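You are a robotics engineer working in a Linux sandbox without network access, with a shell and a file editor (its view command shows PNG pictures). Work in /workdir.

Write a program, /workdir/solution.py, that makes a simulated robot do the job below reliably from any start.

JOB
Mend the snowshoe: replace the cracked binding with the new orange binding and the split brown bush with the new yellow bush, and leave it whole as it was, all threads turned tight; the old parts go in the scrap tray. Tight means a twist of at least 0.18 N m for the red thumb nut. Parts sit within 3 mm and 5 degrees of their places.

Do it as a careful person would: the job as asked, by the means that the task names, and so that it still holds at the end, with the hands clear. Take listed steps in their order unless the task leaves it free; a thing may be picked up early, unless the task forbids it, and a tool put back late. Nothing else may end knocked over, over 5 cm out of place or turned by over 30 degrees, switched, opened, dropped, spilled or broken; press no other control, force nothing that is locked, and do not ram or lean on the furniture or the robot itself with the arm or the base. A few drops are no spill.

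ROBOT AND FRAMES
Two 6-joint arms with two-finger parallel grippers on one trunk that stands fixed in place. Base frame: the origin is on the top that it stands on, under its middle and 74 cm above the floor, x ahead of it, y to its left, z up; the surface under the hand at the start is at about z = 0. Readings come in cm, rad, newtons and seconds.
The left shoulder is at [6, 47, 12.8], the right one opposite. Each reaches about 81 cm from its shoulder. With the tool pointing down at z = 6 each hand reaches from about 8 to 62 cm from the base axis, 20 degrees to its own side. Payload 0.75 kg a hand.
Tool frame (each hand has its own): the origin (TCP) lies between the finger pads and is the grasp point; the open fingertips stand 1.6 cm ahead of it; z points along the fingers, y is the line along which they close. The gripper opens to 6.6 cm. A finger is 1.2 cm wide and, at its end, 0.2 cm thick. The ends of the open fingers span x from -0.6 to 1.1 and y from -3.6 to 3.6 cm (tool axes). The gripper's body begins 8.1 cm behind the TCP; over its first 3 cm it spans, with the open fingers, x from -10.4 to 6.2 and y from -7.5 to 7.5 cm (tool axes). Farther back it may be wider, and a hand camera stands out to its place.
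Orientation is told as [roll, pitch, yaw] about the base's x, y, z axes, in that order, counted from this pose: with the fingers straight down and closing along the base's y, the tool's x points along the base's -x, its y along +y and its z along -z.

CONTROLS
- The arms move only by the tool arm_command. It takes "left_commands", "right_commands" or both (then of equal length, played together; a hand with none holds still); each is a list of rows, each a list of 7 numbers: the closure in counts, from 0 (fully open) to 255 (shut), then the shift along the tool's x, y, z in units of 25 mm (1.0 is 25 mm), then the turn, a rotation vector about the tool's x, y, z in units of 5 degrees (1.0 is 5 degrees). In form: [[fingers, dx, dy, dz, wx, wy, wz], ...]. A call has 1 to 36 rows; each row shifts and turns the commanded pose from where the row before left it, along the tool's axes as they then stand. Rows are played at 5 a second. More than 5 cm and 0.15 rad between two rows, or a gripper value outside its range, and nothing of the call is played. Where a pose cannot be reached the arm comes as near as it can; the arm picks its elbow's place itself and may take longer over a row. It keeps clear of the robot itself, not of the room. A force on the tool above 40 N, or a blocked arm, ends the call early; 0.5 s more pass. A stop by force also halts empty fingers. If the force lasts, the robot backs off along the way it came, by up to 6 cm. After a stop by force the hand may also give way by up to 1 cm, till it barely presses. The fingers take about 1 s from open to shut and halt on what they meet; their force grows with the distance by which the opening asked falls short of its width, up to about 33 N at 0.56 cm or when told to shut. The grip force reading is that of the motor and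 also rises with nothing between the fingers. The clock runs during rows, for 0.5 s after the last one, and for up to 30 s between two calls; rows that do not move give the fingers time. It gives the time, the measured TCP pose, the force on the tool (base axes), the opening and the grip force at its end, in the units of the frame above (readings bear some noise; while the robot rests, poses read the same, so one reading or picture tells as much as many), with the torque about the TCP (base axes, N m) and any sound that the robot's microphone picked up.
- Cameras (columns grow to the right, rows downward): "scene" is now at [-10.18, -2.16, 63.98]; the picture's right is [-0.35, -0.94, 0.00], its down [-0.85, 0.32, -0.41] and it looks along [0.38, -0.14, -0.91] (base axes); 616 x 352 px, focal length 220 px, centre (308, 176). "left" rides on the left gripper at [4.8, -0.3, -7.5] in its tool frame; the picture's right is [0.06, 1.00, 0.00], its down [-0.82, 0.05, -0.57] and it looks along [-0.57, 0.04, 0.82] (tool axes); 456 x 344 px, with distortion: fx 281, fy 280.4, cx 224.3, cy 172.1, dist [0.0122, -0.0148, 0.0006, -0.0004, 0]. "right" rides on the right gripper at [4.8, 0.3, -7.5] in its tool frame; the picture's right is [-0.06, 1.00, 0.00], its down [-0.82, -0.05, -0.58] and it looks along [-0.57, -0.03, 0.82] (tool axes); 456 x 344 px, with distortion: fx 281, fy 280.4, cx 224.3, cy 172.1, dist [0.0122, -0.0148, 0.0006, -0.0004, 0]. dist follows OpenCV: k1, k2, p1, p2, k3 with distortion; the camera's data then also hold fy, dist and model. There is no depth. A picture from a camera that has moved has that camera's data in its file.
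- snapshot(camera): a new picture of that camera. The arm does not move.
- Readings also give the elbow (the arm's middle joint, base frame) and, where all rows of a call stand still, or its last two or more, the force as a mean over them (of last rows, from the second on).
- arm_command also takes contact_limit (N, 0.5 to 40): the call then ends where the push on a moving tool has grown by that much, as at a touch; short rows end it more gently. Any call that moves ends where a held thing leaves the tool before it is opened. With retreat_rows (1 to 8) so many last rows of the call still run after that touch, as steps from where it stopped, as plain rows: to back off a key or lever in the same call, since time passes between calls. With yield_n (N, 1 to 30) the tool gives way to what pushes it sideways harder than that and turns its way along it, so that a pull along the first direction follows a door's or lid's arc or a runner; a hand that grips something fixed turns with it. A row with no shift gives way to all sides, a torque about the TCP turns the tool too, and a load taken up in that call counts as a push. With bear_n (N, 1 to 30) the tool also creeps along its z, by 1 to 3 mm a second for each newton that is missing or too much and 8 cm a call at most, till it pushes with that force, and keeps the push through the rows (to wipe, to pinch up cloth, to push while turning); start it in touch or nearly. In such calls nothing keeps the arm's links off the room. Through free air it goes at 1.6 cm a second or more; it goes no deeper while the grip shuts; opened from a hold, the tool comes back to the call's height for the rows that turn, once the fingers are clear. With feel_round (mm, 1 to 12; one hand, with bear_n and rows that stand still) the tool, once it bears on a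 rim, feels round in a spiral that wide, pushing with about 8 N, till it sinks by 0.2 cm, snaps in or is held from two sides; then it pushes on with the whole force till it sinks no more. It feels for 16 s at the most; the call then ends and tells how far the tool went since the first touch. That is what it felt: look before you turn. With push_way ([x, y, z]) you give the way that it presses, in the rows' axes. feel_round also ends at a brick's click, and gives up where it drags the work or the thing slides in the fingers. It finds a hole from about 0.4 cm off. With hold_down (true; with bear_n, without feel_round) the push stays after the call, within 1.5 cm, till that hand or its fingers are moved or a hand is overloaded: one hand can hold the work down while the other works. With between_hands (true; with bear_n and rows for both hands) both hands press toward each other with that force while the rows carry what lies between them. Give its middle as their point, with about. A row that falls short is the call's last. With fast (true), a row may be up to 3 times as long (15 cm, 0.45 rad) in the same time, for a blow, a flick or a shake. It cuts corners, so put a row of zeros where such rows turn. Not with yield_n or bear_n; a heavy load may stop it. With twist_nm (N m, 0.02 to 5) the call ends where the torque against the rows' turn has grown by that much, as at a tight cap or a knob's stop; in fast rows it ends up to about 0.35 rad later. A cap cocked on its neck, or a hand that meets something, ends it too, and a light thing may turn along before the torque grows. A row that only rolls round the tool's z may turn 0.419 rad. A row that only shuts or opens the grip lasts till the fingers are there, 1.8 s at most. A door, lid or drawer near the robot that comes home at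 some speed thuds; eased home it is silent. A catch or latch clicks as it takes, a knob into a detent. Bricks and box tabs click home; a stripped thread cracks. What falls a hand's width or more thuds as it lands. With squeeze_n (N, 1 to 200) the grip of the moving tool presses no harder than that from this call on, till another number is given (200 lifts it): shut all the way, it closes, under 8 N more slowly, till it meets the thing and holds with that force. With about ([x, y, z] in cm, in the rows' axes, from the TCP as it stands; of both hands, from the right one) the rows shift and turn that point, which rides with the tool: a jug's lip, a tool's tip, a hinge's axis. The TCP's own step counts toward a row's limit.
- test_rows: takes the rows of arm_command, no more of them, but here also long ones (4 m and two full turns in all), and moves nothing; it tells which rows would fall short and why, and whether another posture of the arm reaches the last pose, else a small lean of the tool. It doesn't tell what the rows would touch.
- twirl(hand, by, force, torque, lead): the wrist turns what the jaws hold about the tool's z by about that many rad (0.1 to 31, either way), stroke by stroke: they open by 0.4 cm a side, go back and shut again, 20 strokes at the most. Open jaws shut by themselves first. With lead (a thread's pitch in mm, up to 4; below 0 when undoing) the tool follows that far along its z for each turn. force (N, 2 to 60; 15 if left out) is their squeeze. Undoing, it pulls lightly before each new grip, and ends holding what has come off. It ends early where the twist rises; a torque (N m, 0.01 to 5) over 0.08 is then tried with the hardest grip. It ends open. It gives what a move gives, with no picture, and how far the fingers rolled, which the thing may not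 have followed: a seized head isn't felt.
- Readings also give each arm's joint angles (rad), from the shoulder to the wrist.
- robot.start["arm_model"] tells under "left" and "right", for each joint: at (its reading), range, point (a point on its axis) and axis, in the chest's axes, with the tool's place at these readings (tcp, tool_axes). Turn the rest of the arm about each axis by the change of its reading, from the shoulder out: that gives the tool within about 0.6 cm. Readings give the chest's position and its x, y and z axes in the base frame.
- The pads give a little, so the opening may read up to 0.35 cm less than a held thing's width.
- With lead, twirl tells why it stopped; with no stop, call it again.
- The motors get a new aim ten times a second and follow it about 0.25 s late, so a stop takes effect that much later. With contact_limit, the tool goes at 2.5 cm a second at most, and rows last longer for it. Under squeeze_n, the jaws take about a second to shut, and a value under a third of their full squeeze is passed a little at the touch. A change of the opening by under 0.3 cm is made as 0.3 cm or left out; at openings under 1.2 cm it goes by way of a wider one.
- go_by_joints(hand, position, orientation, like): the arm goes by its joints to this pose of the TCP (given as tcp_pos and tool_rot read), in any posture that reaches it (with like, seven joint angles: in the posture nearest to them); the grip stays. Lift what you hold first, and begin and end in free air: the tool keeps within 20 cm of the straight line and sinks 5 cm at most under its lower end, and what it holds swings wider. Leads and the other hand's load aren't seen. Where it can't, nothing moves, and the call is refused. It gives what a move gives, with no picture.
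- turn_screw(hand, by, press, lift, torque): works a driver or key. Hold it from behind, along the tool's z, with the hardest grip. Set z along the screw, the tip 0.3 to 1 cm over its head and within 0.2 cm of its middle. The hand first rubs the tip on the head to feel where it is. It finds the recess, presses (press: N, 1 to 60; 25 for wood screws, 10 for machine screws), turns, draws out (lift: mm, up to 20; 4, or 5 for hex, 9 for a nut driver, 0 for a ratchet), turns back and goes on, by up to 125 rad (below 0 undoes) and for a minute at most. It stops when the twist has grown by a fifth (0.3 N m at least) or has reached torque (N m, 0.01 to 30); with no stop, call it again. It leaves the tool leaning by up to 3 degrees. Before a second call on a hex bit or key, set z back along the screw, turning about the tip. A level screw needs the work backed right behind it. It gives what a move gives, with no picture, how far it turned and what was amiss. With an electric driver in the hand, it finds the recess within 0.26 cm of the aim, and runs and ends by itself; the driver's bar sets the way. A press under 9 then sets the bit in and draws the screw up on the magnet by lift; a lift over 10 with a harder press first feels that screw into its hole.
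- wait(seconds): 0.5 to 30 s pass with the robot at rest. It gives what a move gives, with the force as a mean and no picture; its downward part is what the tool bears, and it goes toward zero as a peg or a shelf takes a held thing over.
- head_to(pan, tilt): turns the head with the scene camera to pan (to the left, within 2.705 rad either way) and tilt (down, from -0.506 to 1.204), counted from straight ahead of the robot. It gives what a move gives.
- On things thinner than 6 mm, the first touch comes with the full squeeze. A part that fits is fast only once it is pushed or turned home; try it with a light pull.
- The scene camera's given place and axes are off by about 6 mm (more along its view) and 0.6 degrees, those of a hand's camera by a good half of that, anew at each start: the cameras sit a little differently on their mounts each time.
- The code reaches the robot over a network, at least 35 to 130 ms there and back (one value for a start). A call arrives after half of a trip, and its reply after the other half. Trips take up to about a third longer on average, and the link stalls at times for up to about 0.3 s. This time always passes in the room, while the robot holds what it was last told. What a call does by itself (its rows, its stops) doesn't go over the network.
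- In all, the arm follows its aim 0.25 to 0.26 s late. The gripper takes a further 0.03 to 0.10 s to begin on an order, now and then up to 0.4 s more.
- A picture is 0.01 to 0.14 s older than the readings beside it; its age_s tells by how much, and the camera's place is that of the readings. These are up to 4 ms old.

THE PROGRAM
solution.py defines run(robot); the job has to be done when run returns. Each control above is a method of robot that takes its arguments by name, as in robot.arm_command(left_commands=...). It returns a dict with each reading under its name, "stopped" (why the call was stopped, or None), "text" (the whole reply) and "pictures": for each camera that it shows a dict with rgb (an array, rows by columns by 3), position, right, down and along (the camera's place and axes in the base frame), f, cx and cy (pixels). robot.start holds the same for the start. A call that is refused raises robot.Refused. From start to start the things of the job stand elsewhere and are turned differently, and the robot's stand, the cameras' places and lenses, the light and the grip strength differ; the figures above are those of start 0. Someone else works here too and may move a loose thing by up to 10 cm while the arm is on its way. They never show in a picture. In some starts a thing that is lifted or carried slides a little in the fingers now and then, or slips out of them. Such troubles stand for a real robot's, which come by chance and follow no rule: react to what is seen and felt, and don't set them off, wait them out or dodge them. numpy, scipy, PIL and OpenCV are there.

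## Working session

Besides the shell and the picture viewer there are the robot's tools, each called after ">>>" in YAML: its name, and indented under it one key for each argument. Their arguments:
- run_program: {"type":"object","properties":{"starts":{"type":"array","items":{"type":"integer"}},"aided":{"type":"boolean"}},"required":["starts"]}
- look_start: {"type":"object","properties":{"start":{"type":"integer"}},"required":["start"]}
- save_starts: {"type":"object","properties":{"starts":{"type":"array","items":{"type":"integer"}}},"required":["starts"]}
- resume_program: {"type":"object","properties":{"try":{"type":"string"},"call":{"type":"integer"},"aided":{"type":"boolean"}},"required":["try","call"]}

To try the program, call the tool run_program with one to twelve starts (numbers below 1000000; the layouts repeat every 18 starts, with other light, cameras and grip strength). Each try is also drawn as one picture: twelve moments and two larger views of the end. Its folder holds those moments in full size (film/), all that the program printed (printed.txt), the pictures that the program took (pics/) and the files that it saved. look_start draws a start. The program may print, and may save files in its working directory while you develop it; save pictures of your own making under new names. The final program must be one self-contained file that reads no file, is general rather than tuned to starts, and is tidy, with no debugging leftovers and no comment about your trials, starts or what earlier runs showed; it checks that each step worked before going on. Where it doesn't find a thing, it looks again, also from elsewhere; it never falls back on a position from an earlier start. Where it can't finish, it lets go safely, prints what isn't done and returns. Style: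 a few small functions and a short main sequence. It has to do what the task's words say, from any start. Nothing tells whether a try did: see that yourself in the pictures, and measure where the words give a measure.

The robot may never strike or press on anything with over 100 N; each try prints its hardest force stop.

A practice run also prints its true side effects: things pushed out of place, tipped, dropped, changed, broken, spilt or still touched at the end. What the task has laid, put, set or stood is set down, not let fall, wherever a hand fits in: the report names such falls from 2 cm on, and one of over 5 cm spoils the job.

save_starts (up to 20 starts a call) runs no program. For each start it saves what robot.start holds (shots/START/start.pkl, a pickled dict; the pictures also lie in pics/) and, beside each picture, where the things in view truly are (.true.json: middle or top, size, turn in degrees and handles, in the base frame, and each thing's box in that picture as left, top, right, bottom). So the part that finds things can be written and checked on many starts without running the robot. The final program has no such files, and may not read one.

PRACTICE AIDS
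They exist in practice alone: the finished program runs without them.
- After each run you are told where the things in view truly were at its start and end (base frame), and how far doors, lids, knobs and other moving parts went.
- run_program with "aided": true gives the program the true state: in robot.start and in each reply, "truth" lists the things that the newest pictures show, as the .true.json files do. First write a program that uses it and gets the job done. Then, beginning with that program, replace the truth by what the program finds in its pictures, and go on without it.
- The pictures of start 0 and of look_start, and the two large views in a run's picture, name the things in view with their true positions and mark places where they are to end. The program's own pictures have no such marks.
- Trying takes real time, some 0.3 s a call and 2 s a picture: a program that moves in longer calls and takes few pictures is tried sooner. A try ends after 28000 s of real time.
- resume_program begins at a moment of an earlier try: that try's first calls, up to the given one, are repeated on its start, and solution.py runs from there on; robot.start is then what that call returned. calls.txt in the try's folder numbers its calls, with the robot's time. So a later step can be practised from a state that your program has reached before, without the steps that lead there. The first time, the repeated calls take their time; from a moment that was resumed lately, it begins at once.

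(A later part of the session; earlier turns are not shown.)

```bash
cd /workdir && cat vision.py
```

```text
import cv2
from core import *

# ---------------------------------------------------------------- shapes
# A shape is a list of (silhouette, colour). A silhouette takes the eye's place and gives
# outline points with their directions, the thing lying to the left. Lengths are in cm.


def mirrored(half):
    """Closes the right half of an outline."""
    half = np.array(half, float)
    return np.r_[half, half[::-1] * np.r_[-1, np.ones(half.shape[1] - 1)]]


def circle(radius, n=31):
    angles = np.arange(n) * 2 * np.pi / n
    return radius * np.c_[np.cos(angles), np.sin(angles)]


def spread(corners, gap, margin=0., closed=True):
    """Points along a polygon's sides, each with the direction of its side."""
    points, ways = [], []
    for a, b in zip(corners, np.roll(corners, -1, axis=0) if closed else corners[1:]):
        length = np.linalg.norm(b - a)
        n = max(round((length - 2 * margin) / gap), 1)
        along = margin + (np.arange(n) + .5) / n * (length - 2 * margin)
        points += [a + (b - a) * s / length for s in along]
        ways += [(b - a) / length] * n
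    return np.array(points), np.array(ways)


def prism(corners, low, high, gap=.4, margin=0., closed=True):
    """An upright prism: the foot of the walls that face the eye, the rim of the others."""
    points, ways = spread(np.array(corners, float), gap, margin, closed)

    def silhouette(eye):
        to_eye = eye[:2] - points
        faces_eye = to_eye[:, 0] * ways[:, 1] > to_eye[:, 1] * ways[:, 0]
        return np.c_[points, np.where(faces_eye, low, high)], np.c_[ways, 0 * faces_eye]
    return silhouette


def tube(corners, radius):
    points, ways = spread(corners, .5, .8)
    points, ways = np.r_[points, points], np.r_[ways, -ways]

    def silhouette(eye):
        out = np.cross(ways, eye - points)
        return points + radius * out / np.linalg.norm(out, axis=1, keepdims=True), ways
    return silhouette


def ledge(a, b, low, high):
    return prism([a, b], low, high, .25, closed=False)


def ring(radius, low, high, bore, colour):
    return [(prism(circle(radius), low, high), colour), (prism(circle(bore, 14)[::-1], high, high), 'light')]


FINGER = np.array([[-1.574, 1.782, 2], [-.884, .022, -1.671], [.072, -.044, -1.52], [1.266, .272, 2]])
SHOE = [(tube(mirrored([[1.79, -16.82, 4.28], [5.2, -14.01, 2.67], [7.79, -8.56, .85], [8.81, -1.49, .81],
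                        [8.59, 10.47, .8], [5.8, 21.47, .77], [2.2, 25.97, .77]]), .742), 'blue'),
        *[(ledge([x, 3.98], [x + 4, 3.98], .91, 1.24), 'grey') for x in (-7.4, 3.4)],
        *[(ledge([x, -8.55], [x - 3.2, -8.55], .64, 1.3), 'grey') for x in (-3.4, 6.6)]]
SOLE = prism(mirrored([[1.3, -6.5], [2.79, -4.9], [2.89, -1.38], [7.11, -1.38], [7.11, 1.38], [2.9, 1.38], [2.76, 11.5], [1.3, 13.5]]),
             0, .5, .3, .2)
BUCKLE = prism(mirrored([[1.08, 4.36], [1.08, 6.04]]), 5.15, 5.42, .2, .2)
TRAY = [(prism(mirrored([[12.5, -9.5], [13.5, -8.5], [13.5, 8.5], [12.5, 9.5]]), 0, 3.5, 1.), 'grey')]
NUT = ring(1.27, .37, 1.5, .31, 'red')

# ---------------------------------------------------------------- seeing

WOOD = np.array([1, .78, .48])


def balanced(rgb):
    """Takes the colour cast out of a picture, going by the wood in it."""
    pixels = rgb[::4, ::4].reshape(-1, 3)
    pixels = pixels[(pixels[:, 0] > 70) & (pixels[:, 0] < 250)]
    hues = pixels / pixels[:, :1]
    hues = hues[(abs(hues - WOOD) < [1, .15, .22]).all(1)]
    return rgb * np.float32(WOOD / np.median(hues, axis=0)) if len(hues) > 200 else rgb


def tint(rgb, colour):
    """How strongly pixels have the colour; a thing stands out from its ground by 1 or more."""
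    light = rgb.max(-1) + 10
    r, g, b = np.moveaxis(rgb, -1, 0) / light
    shade = np.log(265 / light)
    return np.maximum(0, {'blue': lambda: (b - r - .05) / .2,
                          'red': lambda: (r - 2 * g + b - .1) / .2,
                          'yellow': lambda: (2 * g - r - b - .1) / .15,
                          'orange': lambda: (2 * r - 3 * g + b - .05 - 15 / light) / .2,
                          'brown': lambda: shade / .3 * (r - b > .2) * (g - b < .42) * (r - g < .45),
                          'grey': lambda: (.72 - abs(r - b + .07)) / .15,
                          'light': lambda: (2 - shade) / .25,
                          'wood': lambda: (r - b - .08) / .12}[colour]())


class Thing:
    """grip is where the TCP goes to hold it, width the opening of the jaws then, squeeze what it bears without squashing."""

    def __init__(self, name, shape, pose=(0, 0, 0, 0, 0, 0), grip=(0, 0, 2), width=0., squeeze=200):
        self.name, self.shape, self.pose = name, shape, np.array(pose, float)
        self.grip, self.width, self.squeeze = np.array(grip, float), width, squeeze
        self.plan = shape[0][0](UP * 1e3)[0][:, :2]
        self.round = np.ptp(self.plan) < 3

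    def at(self, *point):
        rot, origin = placed(self.pose)
        return origin + rot @ point

    def outlines(self, view):
        rot, origin = placed(self.pose)
        eye = (view.frame()[1] - origin) @ rot
        return [(*silhouette(eye), colour) for silhouette, colour in self.shape]


class View:
    """A picture. A hand's camera is placed by the arm's present calibration."""

    def __init__(self, picture, arm=None):
        self.picture, self.arm = picture, arm
        self.rgb = balanced(cv2.GaussianBlur(picture['rgb'].astype(np.float32), (0, 0), .6))
        self.axes = Rot.from_matrix(np.transpose([picture[k] for k in ('right', 'down', 'along')])).as_matrix()
        self.eye = np.array(picture['position'], float)
        self.free = np.pad(np.ones(np.subtract(self.rgb.shape[:2], 8), np.float32), 4)
        if arm:
            self.q = arm.q.copy()
            pos, rot = arm.fk(self.q)
            self.axes, self.eye = rot.T @ self.axes, (self.eye - pos) @ rot
            self.mask_fingers()

    def mask_fingers(self):
        pos, rot = self.arm.pose
        for side in (1, -1):
            corners = self.project((FINGER + [0, self.arm.gap / 2, 0]) * [1, side, 1], pose_of(rot @ DOWN, pos))
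            corners[[0, 3]] += 20 * (corners[[0, 3]] - corners[[1, 2]])
            cv2.fillPoly(self.free, [np.int32(corners)], 0)
            cv2.polylines(self.free, [np.int32(corners)], False, 0, 5)

    def frame(self):
        if not self.arm:
            return self.axes, self.eye
        pos, rot = self.arm.fk(self.q + self.arm.offset)
        return rot @ turn(self.arm.mount[3:]) @ self.axes, pos + rot @ (self.eye + self.arm.mount[:3])

    def project(self, points, pose):
        """Pixels of points that are given in the frame of a pose, or of each of many poses."""
        (axes, eye), (rot, origin), lens = self.frame(), placed(pose), self.picture
        seen = points @ (rot.swapaxes(-1, -2) @ axes) + ((origin - eye) @ axes)[..., None, :]
        x, y = (np.clip(seen[..., i] / np.maximum(seen[..., 2], 1), -1.6, 1.6) for i in (0, 1))
        k1, k2, p1, p2, _ = lens.get('dist', np.zeros(5))
        r2 = x * x + y * y
        bend = 1 + r2 * (k1 + r2 * k2) + 2 * (p1 * y + p2 * x)
        return np.stack([(x * bend + p2 * r2) * lens['f'] + lens['cx'],
                         (y * bend + p1 * r2) * lens.get('fy', lens['f']) + lens['cy']], -1)

    def normals(self, points, ways, pose):
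        """Pixels of outline points, the outward direction at each, and the pixels to a cm there."""
        pixels = self.project(points, pose)
        along = (self.project(points + .02 * ways, pose) - pixels) / .02
        scale = np.linalg.norm(along, axis=-1, keepdims=True) + 1e-6
        return pixels, along[..., ::-1] * [-1, 1] / scale, scale


def sample(image, pixels):
    return cv2.remap(image, pixels.astype(np.float32), None, cv2.INTER_LINEAR)


def search(thing, view, reach, swing):
    """Moves the thing, by up to reach and swing, to where its colour stands out along most of its outline."""
    points, ways, colour = thing.outlines(view)[0]
    points, ways = (part[::len(part) // 70 + 1] for part in (points, ways))
    mine = tint(view.rgb, colour)
    inside, outside = mine * view.free, mine + 9 * (1 - view.free)
    rng = np.random.default_rng(0)
    span = np.array([reach, reach, 0, 0, 0, swing])
    poses = thing.pose + span * rng.uniform(-1, 1, (int(np.clip(reach ** 2 * (20 + 40 * swing), 600, 20000)), 6))
    for step in (1.5, .8, .4, .2, .1):
        pixels, out, scale = view.normals(points, ways, poses)
        lead = sample(inside, pixels - .45 * scale * out) - sample(outside, pixels + .6 * scale * out)
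        score = np.clip(lead, 0, 1).mean(1)
        best = poses[np.argsort(-score)[:30]]
        jitter = np.minimum(span, step * np.array([1, 1, 0, 0, 0, .12])) * rng.normal(size=(600, 6))
        poses = np.r_[best, np.repeat(best, 20, axis=0) + jitter]
    thing.pose = best[0]
    return score.max()


def trace(view, pose, points, ways, colour, reach):
    """For each outline point: whether an edge of the colour lies within reach pixels, where, and its normal."""
    pixels, out, _ = view.normals(points, ways, pose)
    steps = np.arange(-reach - 3, reach + 3.1, .5)
    lines = pixels[:, None] + out[:, None] * steps[:, None]
    rgb, free = sample(view.rgb, lines), sample(view.free, lines)[:, 6:-6]
    mine = tint(rgb, colour)
    fits = np.clip(np.minimum(mine[:, :-12] - mine[:, 12:], 3 * (mine[:, 4:-8] - mine[:, 8:-4])), 0, 1) * free
    if colour in ('blue', 'grey'):
        fits *= tint(rgb[:, 12:], 'wood') > 1
    slope = np.linalg.norm(rgb[:, 7:-5] - rgb[:, 5:-7], axis=2)
    rows, best = np.arange(len(points)), (fits * slope)[:, 1:-1].argmax(1) + 1
    before, peak, after = (slope[rows, best + i] for i in (-1, 0, 1))
    good = (fits[rows, best] > .5) & (peak >= np.maximum(before, after)) & (peak > 6)
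    shift = steps[best + 6] + .25 * (after - before) / np.maximum(2 * peak - before - after, 1e-3)
    return good, pixels + out * shift[:, None], out


def edges(thing, view, reach):
    """The thing's outline points that have an edge near them, those edges, and their normals."""
    parts = [(part[0], *trace(view, thing.pose, *part, reach)) for part in thing.outlines(view)]
    points, good, pixels, out = map(np.concatenate, zip(*parts))
    return points[good], pixels[good], out[good]


def misfit(view, found, pose):
    points, pixels, out = found
    return ((view.project(points, pose) - pixels) * out).sum(1)


def solve(misses, x, scatter, rounds):
    """Least squares that discounts misses beyond scatter and keeps x near zero."""
    for _ in range(rounds):
        miss = misses(x)
        slope = np.array([misses(x + nudge) - miss for nudge in 1e-3 * np.eye(len(x))]) / 1e-3
        weighted = slope / (scatter ** 2 + miss ** 2)
        x = x - np.linalg.solve(weighted @ slope.T + np.eye(len(x)), weighted @ miss + x)
    return x, abs(misses(x))


def fit(thing, views, slack, off=.7):
    """Refines a pose that is up to off cm wrong, each part by about its slack; gives the share of outline that matches."""
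    start, slack, x = thing.pose.copy(), np.array(slack, float), np.zeros(6)
    widest = off * views[0].picture['f'] / np.linalg.norm(views[0].frame()[1] - start[:3])
    for reach in [*np.geomspace(max(widest, 3), 2, 5).round(), 2]:
        found = [edges(thing, view, reach) for view in views]
        x, misses = solve(lambda x: np.concatenate([misfit(view, part, start + slack * x) for view, part in zip(views, found)]),
                          x, .3 * reach, 3)
        thing.pose = start + slack * x
    return (misses < 1.2).sum() / sum(len(part[0]) for view in views for part in thing.outlines(view))


def clutter(tray, view):
    """How many square cm of the tray's floor are covered by something darker or browner."""
    pixels = view.project(np.mgrid[-10:10:.25, -7:7:.25, 0:1].T[0], tray.pose)
    blue = sample(view.rgb[..., 2], pixels)[sample(view.free, pixels) == 1]
    return (blue < .6 * np.median(blue)).sum() / 16


def adjust(arms, shoe, start, seen):
    """Finds the joint offsets, the cameras' seats and the snowshoe's place that explain all the edges seen."""
    def misses(x):
        for arm, part in zip(arms, (x[:12], x[12:24])):
            arm.offset, arm.mount = .04 * part[:6], [.4, .4, .4, .006, .006, 0] * part[6:]
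        shoe.pose = start + [1.5, 1.5, 0, 0, 0, .03] * x[24:]
        return np.concatenate([misfit(*part, shoe.pose) for part in seen])
    x = np.zeros(30)
    for scatter in (30, 8, 2, 1):
        x, miss = solve(misses, x, scatter, 2)
    return np.median(miss)
```

```bash
cd /workdir && cat job.py
```

```text
import itertools
from vision import *

# ---------------------------------------------------------------- moving about

HOVER = 11.                 # height of the TCP between places
REACH = 56.                 # how far from its shoulder a hand works upright
ROLL = 2.9                  # how far the wrist rolls either way
OPEN, AJAR, SHUT = 80, 115, 255
STUDS, STUD_TIP = (-5.8, 5.8), 4.7
NUT_FREE = 4.28             # height of a nut that rests on the start of its thread
PIN = .6                    # how far under the deck the hand aims that pins the snowshoe
PAD = .3                    # how far the middle of the finger pads lies beside the TCP
TIGHT = .38                 # N m at the wrist, of which its own friction takes a little
BODY = spread(mirrored([[8.3, -7.5], [8.3, 7.5]]), 1.)[0] + [2.1, 0]   # the gripper's body, from above


class Trouble(Exception):
    pass


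class Missed(Trouble):
    """A part is not in the hand, or not in its place; it is worth another try."""


class Bench:
    def __init__(self, robot):
        def binding(name, colour):
            return Thing(name, [(SOLE, colour), (BUCKLE, colour)], grip=(0, 5.2, 6), width=1.7)

        def bush(name, colour):
            return Thing(name, ring(1.1, 0, 1.2, .35, colour), width=2.05, squeeze=10)
        self.robot = robot
        self.arms = self.left, self.right = Arm(robot, 'left'), Arm(robot, 'right')
        self.left.other, self.right.other = self.right, self.left
        self.shoe, self.tray = Thing('snowshoe', SHOE, grip=(0, 0, 2.6), width=2.75), Thing('scrap tray', TRAY)
        self.binding, self.cracked = binding('orange binding', 'orange'), binding('cracked binding', 'grey')
        self.new_bush, self.old_bush = bush('new bush', 'yellow'), bush('sound bush', 'yellow')
        self.split_bush = bush('split bush', 'brown')
        self.nuts = [Thing('nut', NUT, width=2.35) for _ in STUDS]
        self.things = [self.shoe, self.tray, self.binding, self.cracked, self.new_bush, self.old_bush, self.split_bush, *self.nuts]
        self.seats = {self.binding: (0, 0, 2), self.cracked: (0, 0, 2), **{nut: (x, 0, 3.7) for nut, x in zip(self.nuts, STUDS)}}
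        self.mounted = {self.cracked, *self.nuts}
        self.dragged = np.zeros(6)

    def seat(self, part):
        return np.r_[self.shoe.at(*self.seats[part]), self.shoe.pose[3:]]


def at(spot, z):
    return np.r_[spot[:2], z]


def raised(pose, by):
    return pose + [0, 0, by, 0, 0, 0]


def span(a, b):
    return np.linalg.norm(a[..., :2] - b[..., :2], axis=-1)


def azimuth(arm, spot):
    return np.arctan2(spot[1] - arm.shoulder[1], spot[0] - arm.shoulder[0])


def look(arm):
    return View(arm.robot.snapshot(camera=arm.side)['pictures'][arm.side], arm)


def fly(arm, pos, rot):
    """Rises clear of the bench and goes over to a place, staying clear."""
    height = max(HOVER, 7.5 + (arm.load.grip[2] if arm.load else 0))
    for _ in range(4):
        here, axes = arm.pose
        clear = here[2] > height - 1 or arm.move(at(here, height), axes, .7 if arm.load else 1.5)
        check_load(arm)
        if clear and arm.move(at(pos, max(pos[2], height)), rot):
            return check_load(arm)
    raise Trouble(f'the {arm.side} hand is held up on its way')


def withdraw(arm):
    fly(arm, arm.shoulder + [28, 0, 12], facing(0))


def check_load(arm):
    """Keeps track of the held thing, and notices when it has slipped out."""
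    thing = arm.load
    if thing:
        thing.pose = arm.load_pose()
        if arm.gap < thing.width - .7:
            thing.pose[2:5], arm.load = 0, None
            raise Missed(f'the {thing.name} slipped out')


def room(bench, points, *but):
    """How far points are from everything that stands on the table."""
    free = np.ones((400, 400), np.uint8)
    for thing in bench.things:
        if thing not in but and thing.pose.any():
            plan = thing.plan @ turn(UP * thing.pose[5])[:2, :2].T + thing.pose[:2]
            cv2.fillConvexPoly(free, cv2.convexHull(np.int32(2 * plan + 200.5)), 0)
    cv2.circle(free, (200, 200), 10, 0, -1)
    cells = np.int32(2 * points + 200.5)
    return cv2.distanceTransform(free, cv2.DIST_L2, 5)[cells[..., 1], cells[..., 0]] / 2


def free_place(bench, thing, near, needs):
    """A place on the table near a spot, with room round the thing, where each (arm, point of it) is in reach."""
    yaw = bench.shoe.pose[5]
    axes = turn(UP * yaw)[:2, :2]
    spots = near[:2] + np.mgrid[-15:8:.5, -20:20:.5].reshape(2, -1).T
    score = np.minimum(room(bench, spots[:, None] + thing.plan[::4] @ axes.T, thing).min(1), 4) - .15 * span(spots, near)
    for arm, point in needs:
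        score -= 99 * (abs(span(spots + axes @ point[:2], arm.shoulder) - (REACH + 22) / 2) > (REACH - 22) / 2)
    if score.max() < -9:
        raise Trouble(f'there is no room for the {thing.name}')
    return np.r_[spots[score.argmax()], 0, 0, 0, yaw]


# ---------------------------------------------------------------- finding things

def survey(bench, *things):
    """Looks for things with the head's camera, both arms being out of the way."""
    for arm in bench.arms:
        withdraw(arm)
    bench.robot.head_to(pan=0, tilt=1.1)
    view = View(bench.robot.snapshot(camera='scene')['pictures']['scene'])
    for thing in things:
        x, y, reach, swing = {bench.shoe: (35, 0, 25, .5), bench.tray: (35, 25, 30, 1.6)}.get(thing, (25, -25, 35, np.pi))
        thing.pose = np.array([x, y, 0, 0, 0, 0.])
        sight(bench, thing, view, reach, swing)


def sight(bench, thing, view, reach, swing):
    """Moves the thing to where a view shows it, if it does; its look-alikes are left out."""
    for other in bench.things:
        if other is not thing and other.shape[0][1] == thing.shape[0][1] and other.round and other.pose.any():
            cv2.fillConvexPoly(view.free, np.int32(view.project(np.c_[circle(2), np.full(31, .6)], other.pose)), 0)
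    before = thing.pose.copy()
    seen = search(thing, view, reach, swing * (not thing.round)) > (.6 if thing.round else .3)
    if seen and view.arm:
        on_something = thing.round and room(bench, thing.pose[:2], thing) < 1
        seen = fit(thing, [view], [1, 1, 1 if on_something else .2, 0, 0, .1 * (not thing.round)]) > .2
    if not seen:
        thing.pose = before
    return seen


def peer(bench, arm, thing, back, height, side=0., swing=1.):
    """Looks for a loose thing round its supposed place, from one viewpoint; gives the view if it shows there."""
    middle = thing.at(*thing.plan.mean(0), 0)
    yaw = azimuth(arm, middle) + side
    back = np.clip(span(middle, arm.shoulder) - 17, 0, back)
    fly(arm, at(middle - back * np.array([np.cos(yaw), np.sin(yaw), 0]), height), facing(yaw))
    if arm.closure:
        arm.jaws(0)
    view = look(arm)
    if thing.round and sight(bench, thing, view, 2.5, 0) or sight(bench, thing, view, 14, swing):
        return view


def sweep(bench, arm, thing):
    """Looks over all the table in a hand's reach, till the thing shows."""
    for radius, yaw in itertools.product((30, 50), np.array([1.2, .75, .3]) * -np.sign(arm.shoulder[1])):
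        thing.pose[:3] = at(arm.shoulder + radius * np.array([np.cos(yaw), np.sin(yaw), 0]), 0)
        if peer(bench, arm, thing, 14, 22, swing=np.pi):
            return


def find(bench, arm, thing):
    """Looks for a loose thing till two looks agree: where it was, with the head's camera, all over. Gives the last view."""
    if thing in bench.seats and span(thing.pose, bench.seat(thing)) < 2:
        thing.pose[2] = bench.seats[thing][2]
    for guess in (lambda: None, lambda: survey(bench, thing), lambda: sweep(bench, arm, thing)):
        guess()
        for viewpoint in ((7, 15), (7, 15), (10, 22, .7), (10, 22, -.7), (7, 15)):
            before = thing.pose.copy()
            view = peer(bench, arm, thing, *viewpoint)
            if view and span(thing.pose, before) < 2:
                return view
    raise Trouble(f'the {thing.name} is not to be found')


def follow_shoe(bench, view, least, reach=0):
    """Measures where the snowshoe is, if at least that share of its outline shows; tells whether it does."""
    probe = Thing(bench.shoe.name, SHOE, bench.shoe.pose)
    if reach:
        search(probe, view, reach, .04 * reach)
    if fit(probe, [view], [.5, .5, .03, 0, 0, .03 if reach else .01], 1.) < least:
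        return False
    bench.shoe.pose = probe.pose * [1, 1, 0, 1, 1, 1]
    for part in bench.mounted:
        part.pose = bench.seat(part)
    return True


def sight_shoe(bench, arm):
    """Looks at the snowshoe from beside its studs, till two looks agree; gives the last."""
    shoe = bench.shoe
    for back, height, reach in ((8, 13, 1), (8, 13, 12), (8, 13, 4), (10, 22, 14), (8, 13, 4)):
        fly(arm, shoe.at(-back, 0, height), facing(shoe.pose[5]))
        if arm.closure:
            arm.jaws(0)
        view, before = look(arm), shoe.pose
        if follow_shoe(bench, view, .17, reach) and span(shoe.pose, before) < 1.5:
            return view
    raise Trouble('the snowshoe is not to be found')


def calibrate(bench):
    """Looks at the snowshoe from several sides with each hand, and learns where the hands truly are; tells if all agrees."""
    sights = {bench.right: [(-3, 0, 20, 0, 0), (0, 8, 15, -1.4, 0), (-10, -10, 15, .8, -.45), (0, -7, 14, 1.6, 0),
                            (8, 0, 14, 3.1, 0), (-2, 0, 11, 0, 0), (-8, 0, 12, .4, 0)],
              bench.left: [(-3, 20, 20, 0, 0), (0, 24, 13, -1.6, 0), (0, 14, 14, 1.5, 0), (5, 18, 14, -3.1, 0),
                           (0, 16, 17, -1.57, -.3), (-8, 16, 11, -.8, 0)]}
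    shoe, start, seen = bench.shoe, bench.shoe.pose.copy(), []
    for arm, places in sights.items():
        others = len(seen)
        for *point, yaw, pitch in places:
            fly(arm, shoe.at(*point), facing(yaw, pitch))
            view, probe = look(arm), Thing(shoe.name, SHOE, shoe.pose)
            search(probe, view, *((3, .1) if len(seen) > others else (6, .2)))
            if fit(probe, [view], [1, 1, 2, .06, .06, .05]) > .04:
                seen.append((view, edges(probe, view, 2)))
                scatter = adjust(bench.arms, shoe, start, seen)
        if len(seen) < others + 4 or scatter > 1:
            return False
        withdraw(arm)
    before = shoe.pose.copy()
    sight_shoe(bench, bench.right)
    return span(shoe.pose, before) < .5


# ---------------------------------------------------------------- handling parts

def grip_turn(bench, arm, thing):
    """The hand's turn on a thing: in the wrist's range, with room for its fingers, and its body clear of robot and wall."""
    turns = np.arange(12) * np.pi / 6 if thing.round else np.array([0, np.pi])
    yaws, spot = thing.pose[5] + turns, thing.at(*thing.grip)
    body, tips = (spot[:2] + part @ turn(np.outer(-yaws, UP))[:, :2, :2] for part in (BODY, np.array([[0, 3], [0, -3]])))
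    rolls = azimuth(arm, spot) - yaws
    score = (.1 if thing.round else .6) * np.cos(turns) - 99 * (np.cos(rolls) < np.cos(ROLL - .1))
    score -= max(span(spot, arm.shoulder) - REACH - 2.5, 0) * abs(np.sin(rolls))
    score += np.minimum(span(body, arm.shoulder).min(1), 10) + np.minimum(span(body, 0 * UP).min(1), 6)
    if thing.round and thing not in bench.mounted:
        score += np.minimum(room(bench, tips, thing).min(1), 1.5) - .2 * np.maximum(body[..., 0].max(1), 50)
    return turns[score.argmax()]


def grasp(bench, arm, thing):
    """Finds a part, comes down round it, looks at it from close by and shuts the jaws on it."""
    loose = thing not in {bench.shoe, *bench.mounted}
    if loose:
        find(bench, arm, thing)
    else:
        sight_shoe(bench, arm)
    twist = grip_turn(bench, arm, thing)
    if thing.round:
        thing.pose[5], twist = thing.pose[5] + twist, 0

    def hand(above):
        rot = placed(thing.pose)[0] @ facing(twist)
        return thing.at(*thing.grip) + above * UP - PAD * rot[:, 0], rot
    fly(arm, *hand(3))
    arm.jaws(OPEN)
    arm.move(*hand(1.5), 1.2)
    share = fit(thing, [look(arm)], [.5, .5, .5 if loose else .05, 0, 0, .05 * (not thing.round)], 1.)
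    if share < (.25 if thing.round else .025 if thing is bench.shoe else .08):
        raise Missed(f'the {thing.name} is not under the hand')
    arm.settle(*hand(0), .5)
    arm.relax()
    arm.jaws(SHUT, thing.squeeze if loose else 200)
    if abs(arm.gap - thing.width) > .35:
        arm.jaws(OPEN)
        thing.pose[5] += np.pi / 2 * thing.round
        raise Missed(f'the jaws did not shut on the {thing.name}')
    arm.hold(thing)


def inspect(arm):
    """Measures how the held part sits in the fingers, and gives that view."""
    check_load(arm)
    thing, view = arm.load, look(arm)
    if fit(thing, [view], [.2, .2, .15, .02, .02, .03 * (not thing.round)]) < (.3 if thing.round else .12):
        raise Missed(f'the {thing.name} sits askew in the fingers')
    arm.hold(thing)
    return view


def release(arm):
    arm.relax()
    arm.load = None
    arm.jaws(OPEN)


def set_down(arm, pose):
    """Lowers the held part till what is under it takes it over, and lets go."""
    thing = arm.load
    fly(arm, *arm.hand_for(pose))
    arm.move(*arm.hand_for(raised(pose, 1.2)), 1.2)
    check_load(arm)
    if thing.pose[2] > pose[2] + 2:
        raise Missed(f'something is in the way of the {thing.name}')
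    for height in (-.4, -.8, -1.2):
        arm.move(*arm.hand_for(raised(pose, height)), .4, free=False)
        check_load(arm)
        if thing.pose[2] > pose[2] + height + .2:
            break
    release(arm)


def slip_on(bench, arm, rests):
    """Lowers the held part over its studs, till it rests that far above its seat, and lets go."""
    thing = arm.load
    wiggle = np.outer([.5, 1, .5, 0, -.5, -1, -.5, 0], [0, 0, 0, 0, 0, .28 if thing.round else .025])

    def above_tip(nudge, height):
        seat = bench.seat(thing)
        return arm.hand_for(np.r_[seat[:2] + nudge, STUD_TIP + height, seat[3:]])
    fly(arm, *above_tip(0, 0))
    for nudge in [0, 0, *circle(.14, 5)]:
        arm.move(*above_tip(nudge, 1), 1)
        follow_shoe(bench, inspect(arm), .07)
        arm.settle(*above_tip(nudge, .3))
        arm.move(*above_tip(nudge, -.45 if thing.round else -.7), .2, free=False)
        arm.play(arm.aim + wiggle)
        inspect(arm)
        if max(thing.at(x, 0, 0)[2] for x in ([0] if thing.round else STUDS)) < STUD_TIP - .22:
            pose = raised(bench.seat(thing), rests)
            arm.move(*arm.hand_for(np.r_[thing.pose[:2], pose[2] - .25, pose[3:]]), .3, free=False)
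            check_load(arm)
            if thing.pose[2] < pose[2] + .35:
                return release(arm)
    raise Missed(f'the {thing.name} does not go over the studs')


def persist(bench, arm, action):
    """Runs an action, and runs it again when a part was missed."""
    for tries_left in (3, 2, 1, 0):
        try:
            return action()
        except Missed as miss:
            if not tries_left:
                raise
            print(f'Trying again: {miss}.')
            put_aside(bench, arm)
            arm.jaws(OPEN)


def put_aside(bench, arm):
    """Sets down what the hand holds, if anything, beside the snowshoe's toe."""
    if arm.load:
        set_down(arm, free_place(bench, arm.load, bench.shoe.at(-15, -10, 0), [(arm, arm.load.grip)]))


def take(bench, arm, thing):
    grasp(bench, arm, thing)
    bench.mounted.discard(thing)


def shift(bench, arm, thing, pose):
    def action():
        take(bench, arm, thing)
        set_down(arm, pose)
    persist(bench, arm, action)


def park(bench, thing):
    arm = bench.right
    shift(bench, arm, thing, free_place(bench, thing, bench.shoe.at(-15, -10, 0), [(arm, thing.grip)]))


def scrap(bench, thing, place):
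    """Lays a part in the tray. What the left hand cannot reach is first brought over by the right."""
    left, right, tray = bench.left, bench.right, bench.tray
    if span(thing.at(*thing.grip), left.shoulder) > REACH:
        shift(bench, right, thing, free_place(bench, thing, np.array([15, -2]), [(arm, thing.grip) for arm in bench.arms]))
    withdraw(right)
    covered = clutter(tray, find(bench, left, tray))
    for _ in range(3):
        tray.pose[5] = (tray.pose[5] + np.pi / 2) % np.pi - np.pi / 2
        shift(bench, left, thing, np.r_[at(tray.at(*place, 0), .4), 0, 0, tray.pose[5] - np.pi / 2])
        arrived = clutter(tray, find(bench, left, tray)) > covered + 1.5
        if arrived and all(abs((thing.at(*thing.plan.mean(0), 0) - tray.pose[:3]) @ placed(tray.pose)[0])[:2] < (12, 8)):
            return withdraw(left)
    raise Trouble(f'the {thing.name} does not stay in the tray')


def mount(bench, thing):
    """Puts a part on its studs, and checks that it lies there."""
    arm, rests = bench.right, NUT_FREE - 3.7 if thing in bench.nuts else 0

    def action():
        pin_shoe(bench)
        take(bench, arm, thing)
        if arm.pose[1][2, 2] > -.997:
            raise Missed(f'the {thing.name} was only reached at a slant')
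        slip_on(bench, arm, rests)
        fly(arm, arm.pose[0] + 5 * UP, arm.pose[1])
        seen = fit(thing, [look(arm)], [.3, .3, .3, 0, 0, .03]) > .2
        sight_shoe(bench, arm)
        if not seen or np.linalg.norm((thing.pose - raised(bench.seat(thing), rests)) / [2, 2, 1, 1, 1, 1]) > .4:
            raise Missed(f'the {thing.name} is not in its place')
    persist(bench, arm, action)
    bench.mounted.add(thing)


def pin_shoe(bench):
    """Has the snowshoe in the right hand's reach and view, with the left hand pinning its heel; gives that view."""
    shoe, left, right = bench.shoe, bench.left, bench.right
    needs = [(right, np.array([STUDS[1], 0, 0])), (right, bench.binding.grip)]
    for _ in range(5):
        if any(span(shoe.at(*point), arm.shoulder) > REACH + 1 for arm, point in needs):
            drag_shoe(bench, free_place(bench, shoe, shoe.pose, needs))
        spot, rot = shoe.at(0, 22, 2.85), facing(shoe.pose[5] + np.pi / 2)
        if np.linalg.norm(left.pose[0] - spot) > 1.5:
            fly(left, spot, rot)
            left.jaws(OPEN)
            if left.move(spot + UP, rot, 1.2):
                left.move(spot - PIN * UP, rot, .4, free=False)
        view = sight_shoe(bench, right)
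        if np.linalg.norm(left.pose[0] - shoe.at(0, 22, 2.85)) < 1.5:
            return view
    raise Trouble('the snowshoe does not stay under the left hand')


def drag_shoe(bench, pose):
    """The nearer hand slides the snowshoe by its binding, or else by its bare crossbar."""
    shoe = bench.shoe
    handle = next((part for part in (bench.cracked, bench.binding) if part in bench.mounted), shoe)
    ends = shoe.at(*handle.grip) + np.outer([0, 1], (pose - shoe.pose)[:3])
    arm = min(bench.arms, key=lambda arm: span(ends, arm.shoulder).max())

    def action():
        grasp(bench, arm, handle)
        before = shoe.pose
        arm.move(*arm.hand_for(raised(pose, handle.pose[2])), .6, free=False)
        shoe.pose = arm.load_pose() * [1, 1, 0, 0, 0, 1]
        release(arm)
        sight_shoe(bench, arm)
        bench.dragged += shoe.pose - before
        if span(shoe.pose, pose) > 1 or abs(shoe.pose[5] - pose[5]) > .1:
            raise Missed('the snowshoe has not come along')
    withdraw(arm.other)
    persist(bench, arm, action)
    withdraw(arm)


# ---------------------------------------------------------------- turning nuts

def over_nut(arm, nut, roll):
    """The hand's pose round a nut on its stud, with the wrist rolled to where a stroke begins."""
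    return nut.at(0, 0, 1.65), facing(azimuth(arm, nut.pose) - roll)


def straddle(bench, nut, roll):
    arm = bench.right
    pin_shoe(bench)
    spot, rot = over_nut(arm, nut, roll)
    fly(arm, spot, rot)
    arm.jaws(OPEN)
    arm.move(spot + UP, rot, 1.2)
    arm.settle(spot, rot)


def nut_height(arm, nut, roll):
    """Opens the jaws, rolls the wrist and sees how high the nut sits."""
    arm.jaws(AJAR)
    if abs(arm.aim[5] - roll) > .2:
        arm.roll(roll)
    if fit(nut, [look(arm)], [.2, .2, .2, 0, 0, 0]) < .3:
        raise Missed('the nut is not between the fingers')
    return nut.pose[2]


def grip_nut(arm, nut):
    spot, rot = over_nut(arm, nut, arm.q[5] + arm.offset[5])
    if not arm.is_at(spot):
        arm.settle(spot, rot)
    arm.jaws(SHUT)
    if abs(arm.gap - nut.width) > .35:
        raise Missed('the jaws did not shut on the nut')


def stroke(bench, to, pace=.41, **options):
    """Turns the held nut; tells whether the stroke ran to its end. A stop also slackens the hand that pins."""
    whole = bench.right.roll(to, pace, **options)
    if not whole:
        bench.left.press(PIN)
    if bench.right.gap < 1.8:
        raise Missed('the nut slipped from the fingers')
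    return whole


def unscrew(bench, nut):
    arm = bench.right
    straddle(bench, nut, ROLL)
    for strokes in range(18):
        if nut_height(arm, nut, ROLL) > NUT_FREE - .15 and strokes >= 8:
            bench.seats[nut] = (*bench.seats[nut][:2], NUT_FREE)
            return
        grip_nut(arm, nut)
        stroke(bench, -ROLL)
    raise Trouble('a nut does not come undone')


def twist_home(bench, nut):
    """Turns a nut that has come down in small steps, while it stays between the pads; tells whether it got tight."""
    arm, twists = bench.right, [0, 0]
    if arm.q[5] > ROLL - 1.1:
        nut_height(arm, nut, 0)
        grip_nut(arm, nut)
    for _ in range(15):
        stroke(bench, arm.aim[5] + .07, rest=3)
        twists.append(arm.reply[arm.side + '_ft_torque'][2])
        if np.mean(twists[-3:]) >= TIGHT:
            return True
        if arm.gap < nut.width - .15:
            break
    return False


def tighten(bench, nut):
    arm = bench.right
    straddle(bench, nut, -ROLL)
    for _ in range(16):
        high = nut_height(arm, nut, -ROLL) > bench.seat(nut)[2] + .3
        grip_nut(arm, nut)
        arm.press(.1)
        if not stroke(bench, ROLL, .41 if high else .2, twist_nm=.12) and twist_home(bench, nut):
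            if nut_height(arm, nut, arm.aim[5]) > bench.seat(nut)[2] + .3:
                raise Trouble('a nut jams before it is down')
            return
    raise Trouble('a nut does not come tight')


# ---------------------------------------------------------------- the job

def get_bearings(bench):
    for _ in range(3):
        survey(bench, bench.shoe, bench.tray, bench.binding, bench.new_bush)
        if calibrate(bench):
            break
    else:
        raise Trouble('the hands do not see the snowshoe clearly')
    for thing in (bench.new_bush, bench.binding):
        find(bench, bench.right, thing)


def take_off_nuts(bench):
    for nut in bench.nuts:
        seat = bench.seats[nut]
        persist(bench, bench.right, lambda: unscrew(bench, nut))
        park(bench, nut)
        bench.seats[nut] = seat


def take_off_bushes(bench):
    view, shoe = pin_shoe(bench), bench.shoe
    tops = np.array([view.project(np.c_[circle(.75) + [x, 0], np.full(31, 3.7)], shoe.pose) for x in STUDS])
    split, sound = (STUDS[i] for i in np.argsort(tint(sample(view.rgb, tops), 'yellow').mean(1)))
    for bush, x in ((bench.split_bush, split), (bench.new_bush, split), (bench.old_bush, sound)):
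        bench.seats[bush] = (x, 0, 2.5)
    bench.mounted |= {bench.split_bush, bench.old_bush}
    park(bench, bench.old_bush)
    withdraw(bench.left)
    scrap(bench, bench.split_bush, (5.5, -6))


def scrap_cracked_binding(bench):
    scrap(bench, bench.cracked, (-3.5, 0))


def fit_new_binding(bench):
    mount(bench, bench.binding)


def fit_bushes(bench):
    for bush in (bench.new_bush, bench.old_bush):
        mount(bench, bush)


def fit_and_tighten_nuts(bench):
    for nut in bench.nuts:
        mount(bench, nut)
        persist(bench, bench.right, lambda: tighten(bench, nut))


def put_shoe_back(bench):
    withdraw(bench.left)
    sight_shoe(bench, bench.right)
    if np.linalg.norm(bench.dragged) > 1.5:
        drag_shoe(bench, bench.shoe.pose - bench.dragged)


STEPS = [get_bearings, take_off_nuts, take_off_bushes, scrap_cracked_binding,
         fit_new_binding, fit_bushes, fit_and_tighten_nuts, put_shoe_back]


def clear_hands(bench):
    for arm in bench.arms:
        for action in (lambda: put_aside(bench, arm), lambda: arm.jaws(OPEN), lambda: withdraw(arm)):
            try:
                action()
            except (Trouble, bench.robot.Refused) as trouble:
                print(f'While clearing the hands: {trouble}.')


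def run(robot):
    bench, steps = Bench(robot), list(STEPS)
    try:
        while steps:
            steps[0](bench)
            steps.pop(0)
        print('The snowshoe is mended.')
    except (Trouble, robot.Refused) as trouble:
        print(f'Stopped: {trouble}. Not done:', ', '.join(step.__name__.replace('_', ' ') for step in steps))
    clear_hands(bench)
```

```bash
cd /workdir && cat dev.py stress.py show.py lv.py; cat stub.sh lg.sh build.py; ls -d runs/* 2>/dev/null | tail -30; ls
```

```text
"""Dev harness: runs job steps with a log file, checkpoints and truth comparisons."""
import pickle, traceback, functools, copy
import job, vision, core
from job import *
np.set_printoptions(precision=2, suppress=True, linewidth=250)
class Log:
    def __init__(s, robot, n=0):
        s.r=robot; s.start=robot.start; s.Refused=robot.Refused; s.n=n; s.t=robot.start['time_s']; s.log=[]; s.truth=[]; s.f=open('log.txt','w'); s.depth=0; s.views=[]
    def say(s,*a): print(f'{s.n:4d} {s.t:6.1f}','  '*s.depth,*a,file=s.f,flush=True)
    def __getattr__(s,n):
        if n.startswith('__'): raise AttributeError(n)
        def f(**k):
            r=getattr(s.r,n)(**k); s.n+=1; s.t=r.get('time_s',s.t)
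            if 'truth' in r: tr=r['truth']; s.truth=[t for t in (tr if isinstance(tr,list) else tr['things']) if 'centre' in t]
            s.log.append((s.n,n,k,{a:b for a,b in r.items() if a!='pictures'}))
            for l in r['text'].split('\n'):
                if n!='snapshot' and l and not l.startswith(('time_s','left_','right_','chest','head','left joints allow','right joints allow','stops so far')): s.say('!!',l[:200])
            return r
        return f
NAMES={'snowshoe':('blue snowshoe',4.6,None),'orange binding':('orange binding',3.5,2.7),'cracked binding':('cracked binding',3.5,2.7),'scrap tray':('scrap tray',0,None),'nut':('red thumb nut',0,.75),'new bush':('yellow bush',0,.6),'sound bush':('yellow bush',0,.6),'split bush':('brown bush',0,.6)}
def true_pose(R,thing):
    n,off,h=NAMES[thing.name];c=[t for t in R.truth if n in t['name']]
    if not c: return None
    t=min(c,key=lambda t:span(np.array(t['centre']),thing.pose));y=np.radians(t['yaw']+90)
    return np.r_[np.array(t['centre'][:2])-off*np.array([-np.sin(y),np.cos(y)]),0 if h is None else t['centre'][2]-h,np.radians(t.get('tilt',0)),0,y]
def hand(a):
    p,r=a.pose;x=a.reply
    return f"{a.side[0]} {p} tilt{np.round(np.degrees(r[:2,2]),1)} q5={a.q[5]:.2f} e={np.round(1000*(a.aim-a.q)).astype(int)} Fz={x[a.side+'_contact_force'][2]} Tz={x[a.side+'_ft_torque'][2]} gap={a.gap}"
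def instrument(R,bench):
    def wrap(mod,name,after=None,enter=True):
        f=getattr(mod,name)
        @functools.wraps(f)
        def g(*a,**k):
            if enter: R.say(name,*[x.name if isinstance(x,Thing) else x.side if isinstance(x,Arm) else np.round(x,2) for x in a if isinstance(x,(Thing,Arm,np.ndarray))]);R.depth+=1
            try: out=f(*a,**k)
            except Exception as e:
                if enter: R.say('raised',repr(e))
                raise
            finally: R.depth-=enter
            if after: after(out,*a,**k)
            return out
        setattr(mod,name,g)
    def fitted(out,t,views,*a,**k):
        p=true_pose(R,t);v=views[0];v.arm and R.views.append((R.n,v.arm.side,v.q,v.arm.gap,v.arm.offset.copy(),v.arm.mount.copy(),t.name,t.pose.copy(),out,bench.shoe.pose.copy(),R.truth))
        R.say(f'fit {t.name} {out:.2f}',t.pose[:3],np.round(np.degrees(t.pose[3:]),1),'' if p is None else f'err {np.round(10*(t.pose-p)[:3],1)} truetilt {np.degrees(p[3]):.0f}')
    for n in 'survey find sight_shoe calibrate grasp set_down slip_on scrap mount pin_shoe drag_shoe unscrew tighten park put_aside'.split(): wrap(job,n)
    wrap(job,'fit',fitted,False)
    wrap(job,'search',lambda out,t,v,reach,sw: (reach>1 or out<.3) and R.say(f'search {t.name} r{reach} {out:.2f}',t.pose[[0,1,5]]),False)
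    wrap(job,'adjust',lambda out,*a: R.say(f'adjust {out:.2f}',bench.shoe.pose[[0,1,5]]),False)
    wrap(Arm,'move',lambda out,a,p,*x,**k: R.say('mv',hand(a),'miss',np.round(10*(a.pose[0]-p),1)),False)
    wrap(Arm,'roll',lambda out,a,*x,**k: R.say('roll',hand(a)),False)
    wrap(Arm,'jaws',lambda out,a,c,*x,**k: c==255 and R.say('shut',hand(a)),False)
def state(b):
    i=b.things.index
    return copy.deepcopy(dict(arms=[{k:(i(v) if k=='load' and v else v) for k,v in a.__dict__.items() if k not in('robot','other')} for a in b.arms],poses=[t.pose for t in b.things],seats={i(t):s for t,s in b.seats.items()},mounted=[i(t) for t in b.mounted],dragged=b.dragged))
def restore(b,s):
    for a,d in zip(b.arms,s['arms']): a.__dict__.update(d)
    for t,p in zip(b.things,s['poses']): t.pose=p
    b.seats={b.things[i]:x for i,x in s['seats'].items()};b.mounted={b.things[i] for i in s['mounted']};b.dragged=s.get('dragged',np.zeros(6))
def injector(R,mode,seed):
    """Practice only: lets each part go once on its way from its seat and once on its way back."""
    rng=np.random.default_rng(seed);done=set();send=Arm.send
    def faulty(a,rows,**o):
        t=a.load;rows=np.array(rows)
        if t and a.closure==255:
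            lift=rows[:,2].sum()<-1.2 and np.linalg.norm(rows[:,:2].sum(0))<1;carry=np.linalg.norm(rows[:,:2].sum(0))>3
            key=(id(t),R.step)
            if key not in done and (lift if mode=='lift' else carry) and rng.random()<(1 if mode=='lift' else .5):
                done.add(key);k=int(rng.integers(4,7)) if mode=='lift' else int(rng.uniform(.2,1)*len(rows))
                R.say('INJECT',t.name,k,len(rows));slack=int(255*(1-(a.gap+.75)/6.6))
                batch=[[slack if k<=i<k+3 else 255,*map(float,r)] for i,r in enumerate([*rows[:30],*np.zeros((5,6))])]
                reply=R.arm_command(**{a.side+'_commands':batch})
                for x in(a,a.other):
                    x.read(reply)
                    if reply['stopped'] or len(rows)>30: x.aim=x.q.copy()
                tr=[x for x in R.truth if NAMES[t.name][0] in x['name']];R.say('LANDED',*[(x['centre'],x.get('tilt')) for x in tr])
                return False
        return send(a,rows,**o)
    Arm.send=faulty
def go(robot,first=0,last=99,source=None,extra=None,inject=None):
    n=0
    if source:
        n,s,model=pickle.load(open(f'/workdir/runs/{source}/ck{first}.pkl','rb'));robot.start.setdefault('arm_model',model)
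    R=Log(robot,n);b=Bench(R)
    if source: restore(b,s)
    instrument(R,b);marks=[]
    if inject: injector(R,inject,int(100*abs(robot.start['left_tcp_pos'][0])))
    try:
        for k,step in list(enumerate(job.STEPS))[first:last]:
            pickle.dump((R.n,state(b),robot.start['arm_model']),open(f'ck{k}.pkl','wb'));R.say('=====',k,step.__name__);marks.append(f'{k}@{R.n}')
            R.step=k;step(b)
        if extra: extra(b,R)
        print('done',R.n,R.t,*marks)
    except Exception as e:
        print('FAILED',R.n,R.t,repr(e),*marks);R.say(traceback.format_exc())
    try:
        if last==99: clear_hands(b)
    finally: pickle.dump((R.log,R.views),open('log.pkl','wb'))
"""Refits logged views under extra colour casts: stress.py RUNPREFIX name"""
from lv import *
import sys,re,collections,vision
from multiprocessing import Pool
T=bench_things()
CASTS={'none':(1,1,1,0),'blue':(.92,1,1.08,0),'warm':(1.08,1,.92,0),'green':(.97,1.04,.97,0),'pink':(1.03,.96,1.03,0),'dark':(.65,.65,.65,0),'bright':(1.3,1.3,1.3,0),'haze':(.9,.9,.9,20)}
def context(run):
    """call number -> innermost logged function"""
    out={};stack={}
    for l in open(f'runs/{run}/log.txt'):
        m=re.match(r'\s*(\d+) +[\d.]+ ( *)(\w+) ?(.*)',l)
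        if not m: continue
        d=len(m[2])
        if m[3]=='fit': out[int(m[1])]=stack.get(d-2,'?')
        elif m[3] not in('mv','roll','shut','search','adjust','raised'): stack[d]=m[3]
    return out
def one(run):
    C=context(run);res=[];seen=collections.Counter()
    for n,v,name,pose,share,shoe,truth in lv(run,lambda n,name:re.search(sys.argv[2],name) and C[n]!='calibrate'):
        key=(name,C[n],v.arm.side[0],'hi' if pose[2]>1.2 else 'lo');seen[key]+=1
        if seen[key]>2 or (share<.1 and name!='split bush'): continue
        t=T[name];rgb=cv2.GaussianBlur(v.picture['rgb'].astype(np.float32),(0,0),.6);row=[]
        for c in CASTS.values():
            v.rgb=balanced(np.clip(rgb*np.float32(c[:3])+c[3],0,255).astype(np.float32));t.pose=pose+[.15,-.15,0,0,0,0]
            s=fit(t,[v],[.5,.5,.1,0,0,.03*(not t.round)]);row.append((s,np.linalg.norm((t.pose-pose)[:2])))
        res.append((key,run,n,np.array(row)))
    return res
if __name__=='__main__':
    R=sum(Pool(2).map(one,[d[5:] for p in sys.argv[1].split(',') for d in sorted(glob.glob(f'runs/{p}*'))]),[])
    print(' '*40,*[f'{c:9s}' for c in CASTS])
    for key in sorted({r[0] for r in R}):
        X=[r for r in R if r[0]==key];A=np.array([r[3] for r in X]);w=X[A[:,:,0].min(1).argmin()]
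        print(f'{" ".join(key):32s}{len(X):3d} {np.median(A[:,0,0]):.2f}',*[f'{a:.2f}/{10*b:<4.1f}' for a,b in zip(A[:,:,0].min(0),A[:,:,1].max(0))],w[1][9:],w[2])
"""show.py RUN k call... : draws the logged fits at those calls."""
from lv import *
import sys
T=bench_things();ims=[];k=float(sys.argv[2]);calls=[int(x) for x in sys.argv[3:]]
for n,v,name,pose,share,shoe,truth in lv(sys.argv[1],lambda n,name:n in calls):
    t=T[name];t.pose=pose;im=draw(v,t,k=k);cv2.putText(im,f'{n} {name} {share:.2f}',(5,20),0,.6,(255,255,255),2);ims.append(im)
w=2 if k>1 else 3
while len(ims)%w and len(ims)>w: ims.append(ims[0]*0)
cv2.imwrite('tmp.png',np.vstack([np.hstack(ims[i:i+w]) for i in range(0,len(ims),w)]))
"""Rebuilds the logged views of a dev run: lv(run) -> list of (n, view, name, pose, share, shoe pose, truth)."""
import pickle,json,glob,os
from vt import *
from job import Bench
def lv(run,want=None):
    log,views=pickle.load(open(f'runs/{run}/log.pkl','rb'))
    model=pickle.load(open(sorted(glob.glob(f'runs/{run}/ck*.pkl'))[0],'rb'))[2]
    st=dict(log[0][3],arm_model=model);out=[]
    st.setdefault('chest position',[0,0,12.8])
    files=sorted((int(os.path.basename(f).split('_')[0]),f[:-4]) for f in glob.glob(f'runs/{run}/pics/*.png'))
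    files=dict(zip([n for n,name,k,r in log if name=='snapshot'][::-1],[f for _,f in files][::-1]))
    for n,side,q,gap,offset,mount,name,pose,share,shoe,truth in views:
        if want and not want(n,name): continue
        a=Arm(Fake(st),side);a.q,a.gap,a.offset,a.mount=q,gap,offset,mount
        f=files[n]
        p=json.load(open(f+'.json'));p['rgb']=cv2.imread(f+'.png')[...,::-1].copy()
        out.append((n,View(p,a),name,pose,share,shoe,truth))
    return out
def bench_things():
    b=Bench(Fake(pickle.load(open(glob.glob('shots/*/start.pkl')[0],'rb'))));return {t.name:t for t in b.things}
#!/bin/bash
# stub.sh "args for dev.go"
printf "import sys; sys.path.insert(0,'/workdir')\nimport dev\ndef run(robot): dev.go(robot$1)\n" > /workdir/solution.py
#!/bin/bash
# lg.sh run from to [filter-out regex] : compact log between call numbers
awk -v a=$2 -v b=$3 '$1>=a && $1<=b' runs/$1/log.txt | grep -v "stops so far" | grep -Ev "${4:-zzzz}" | sed -E 's/^ *([0-9]+) +[0-9.]+ /\1/; s/  +/ /g; s/\[ /[/g; s/ \]/]/g; s/ truetilt 0//' | cut -c1-${5:-150}
"""Joins core, vision and job into the self-contained solution.py."""
import re
HEAD='''"""Mends the snowshoe: nuts and bushes off, old parts into the scrap tray, new parts on, nuts tight.

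Things are found by fitting their outlines to camera pictures. The same fits, on the snowshoe,
first tell where the hands truly are. The left hand pins the snowshoe and serves the tray; the
right hand does the fitting. Lengths are in cm and angles in rad.
"""
import itertools

import cv2
import numpy as np
from scipy.spatial.transform import Rotation as Rot
'''
parts=[re.sub(r'^(import|from) .*\n','',open(f).read(),flags=re.M).strip('\n') for f in('core.py','vision.py','job.py')]
open('solution.py','w').write(HEAD+'\n'+'\n\n\n'.join(parts)+'\n')
runs/023_start12
runs/023_start13
runs/023_start14
runs/023_start15
runs/023_start16
runs/023_start19
runs/023_start28
runs/023_start7
runs/023_start8
runs/024_start16
runs/028_start112
runs/028_start115
runs/028_start121
runs/028_start131
runs/028_start136
runs/028_start137
runs/029_start136
runs/030_start136
runs/031_start111
runs/031_start112
runs/031_start113
runs/031_start114
runs/031_start115
runs/031_start121
runs/031_start124
runs/031_start127
runs/031_start132
runs/031_start142
runs/031_start149
runs/031_start156
__pycache__
a.png
a1.py
a2.py
a3.py
a4.py
a5.py
a6.py
an.py
an20.py
an21.py
bias.py
build.py
cal17.pkl
cal_geo.pkl
cast.py
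checktest.py
closetest.py
core.py
core_v1.py
core_v2.py
core_v3.py
dev.py
devtools.py
e5.py
ed.py
events.py
exp.py
expo.py
f1.py
f2.py
f3.py
f4.py
f5.py
g1.py
g2.py
g3.py
g4.py
geo.py
geo2.py
geo3.py
integ.py
job.py
job_v1.py
job_v2.py
job_v3.py
last.sh
lg.sh
lv.py
montage.py
pics
plot.py
runs
shares.py
shoetest.py
shoetest2.py
shoetest3.py
shots
show.py
solution.py
st.py
start0
stress.py
stub.sh
summ.py
sysid.py
t1.py
t10.py
t2.py
t3.py
t4.py
t5.py
t6.py
t7.py
t8.py
t9.py
tmp.png
track.py
tw.py
v
vision.py
vision_v2.py
vision_v3.py
vt.py
```

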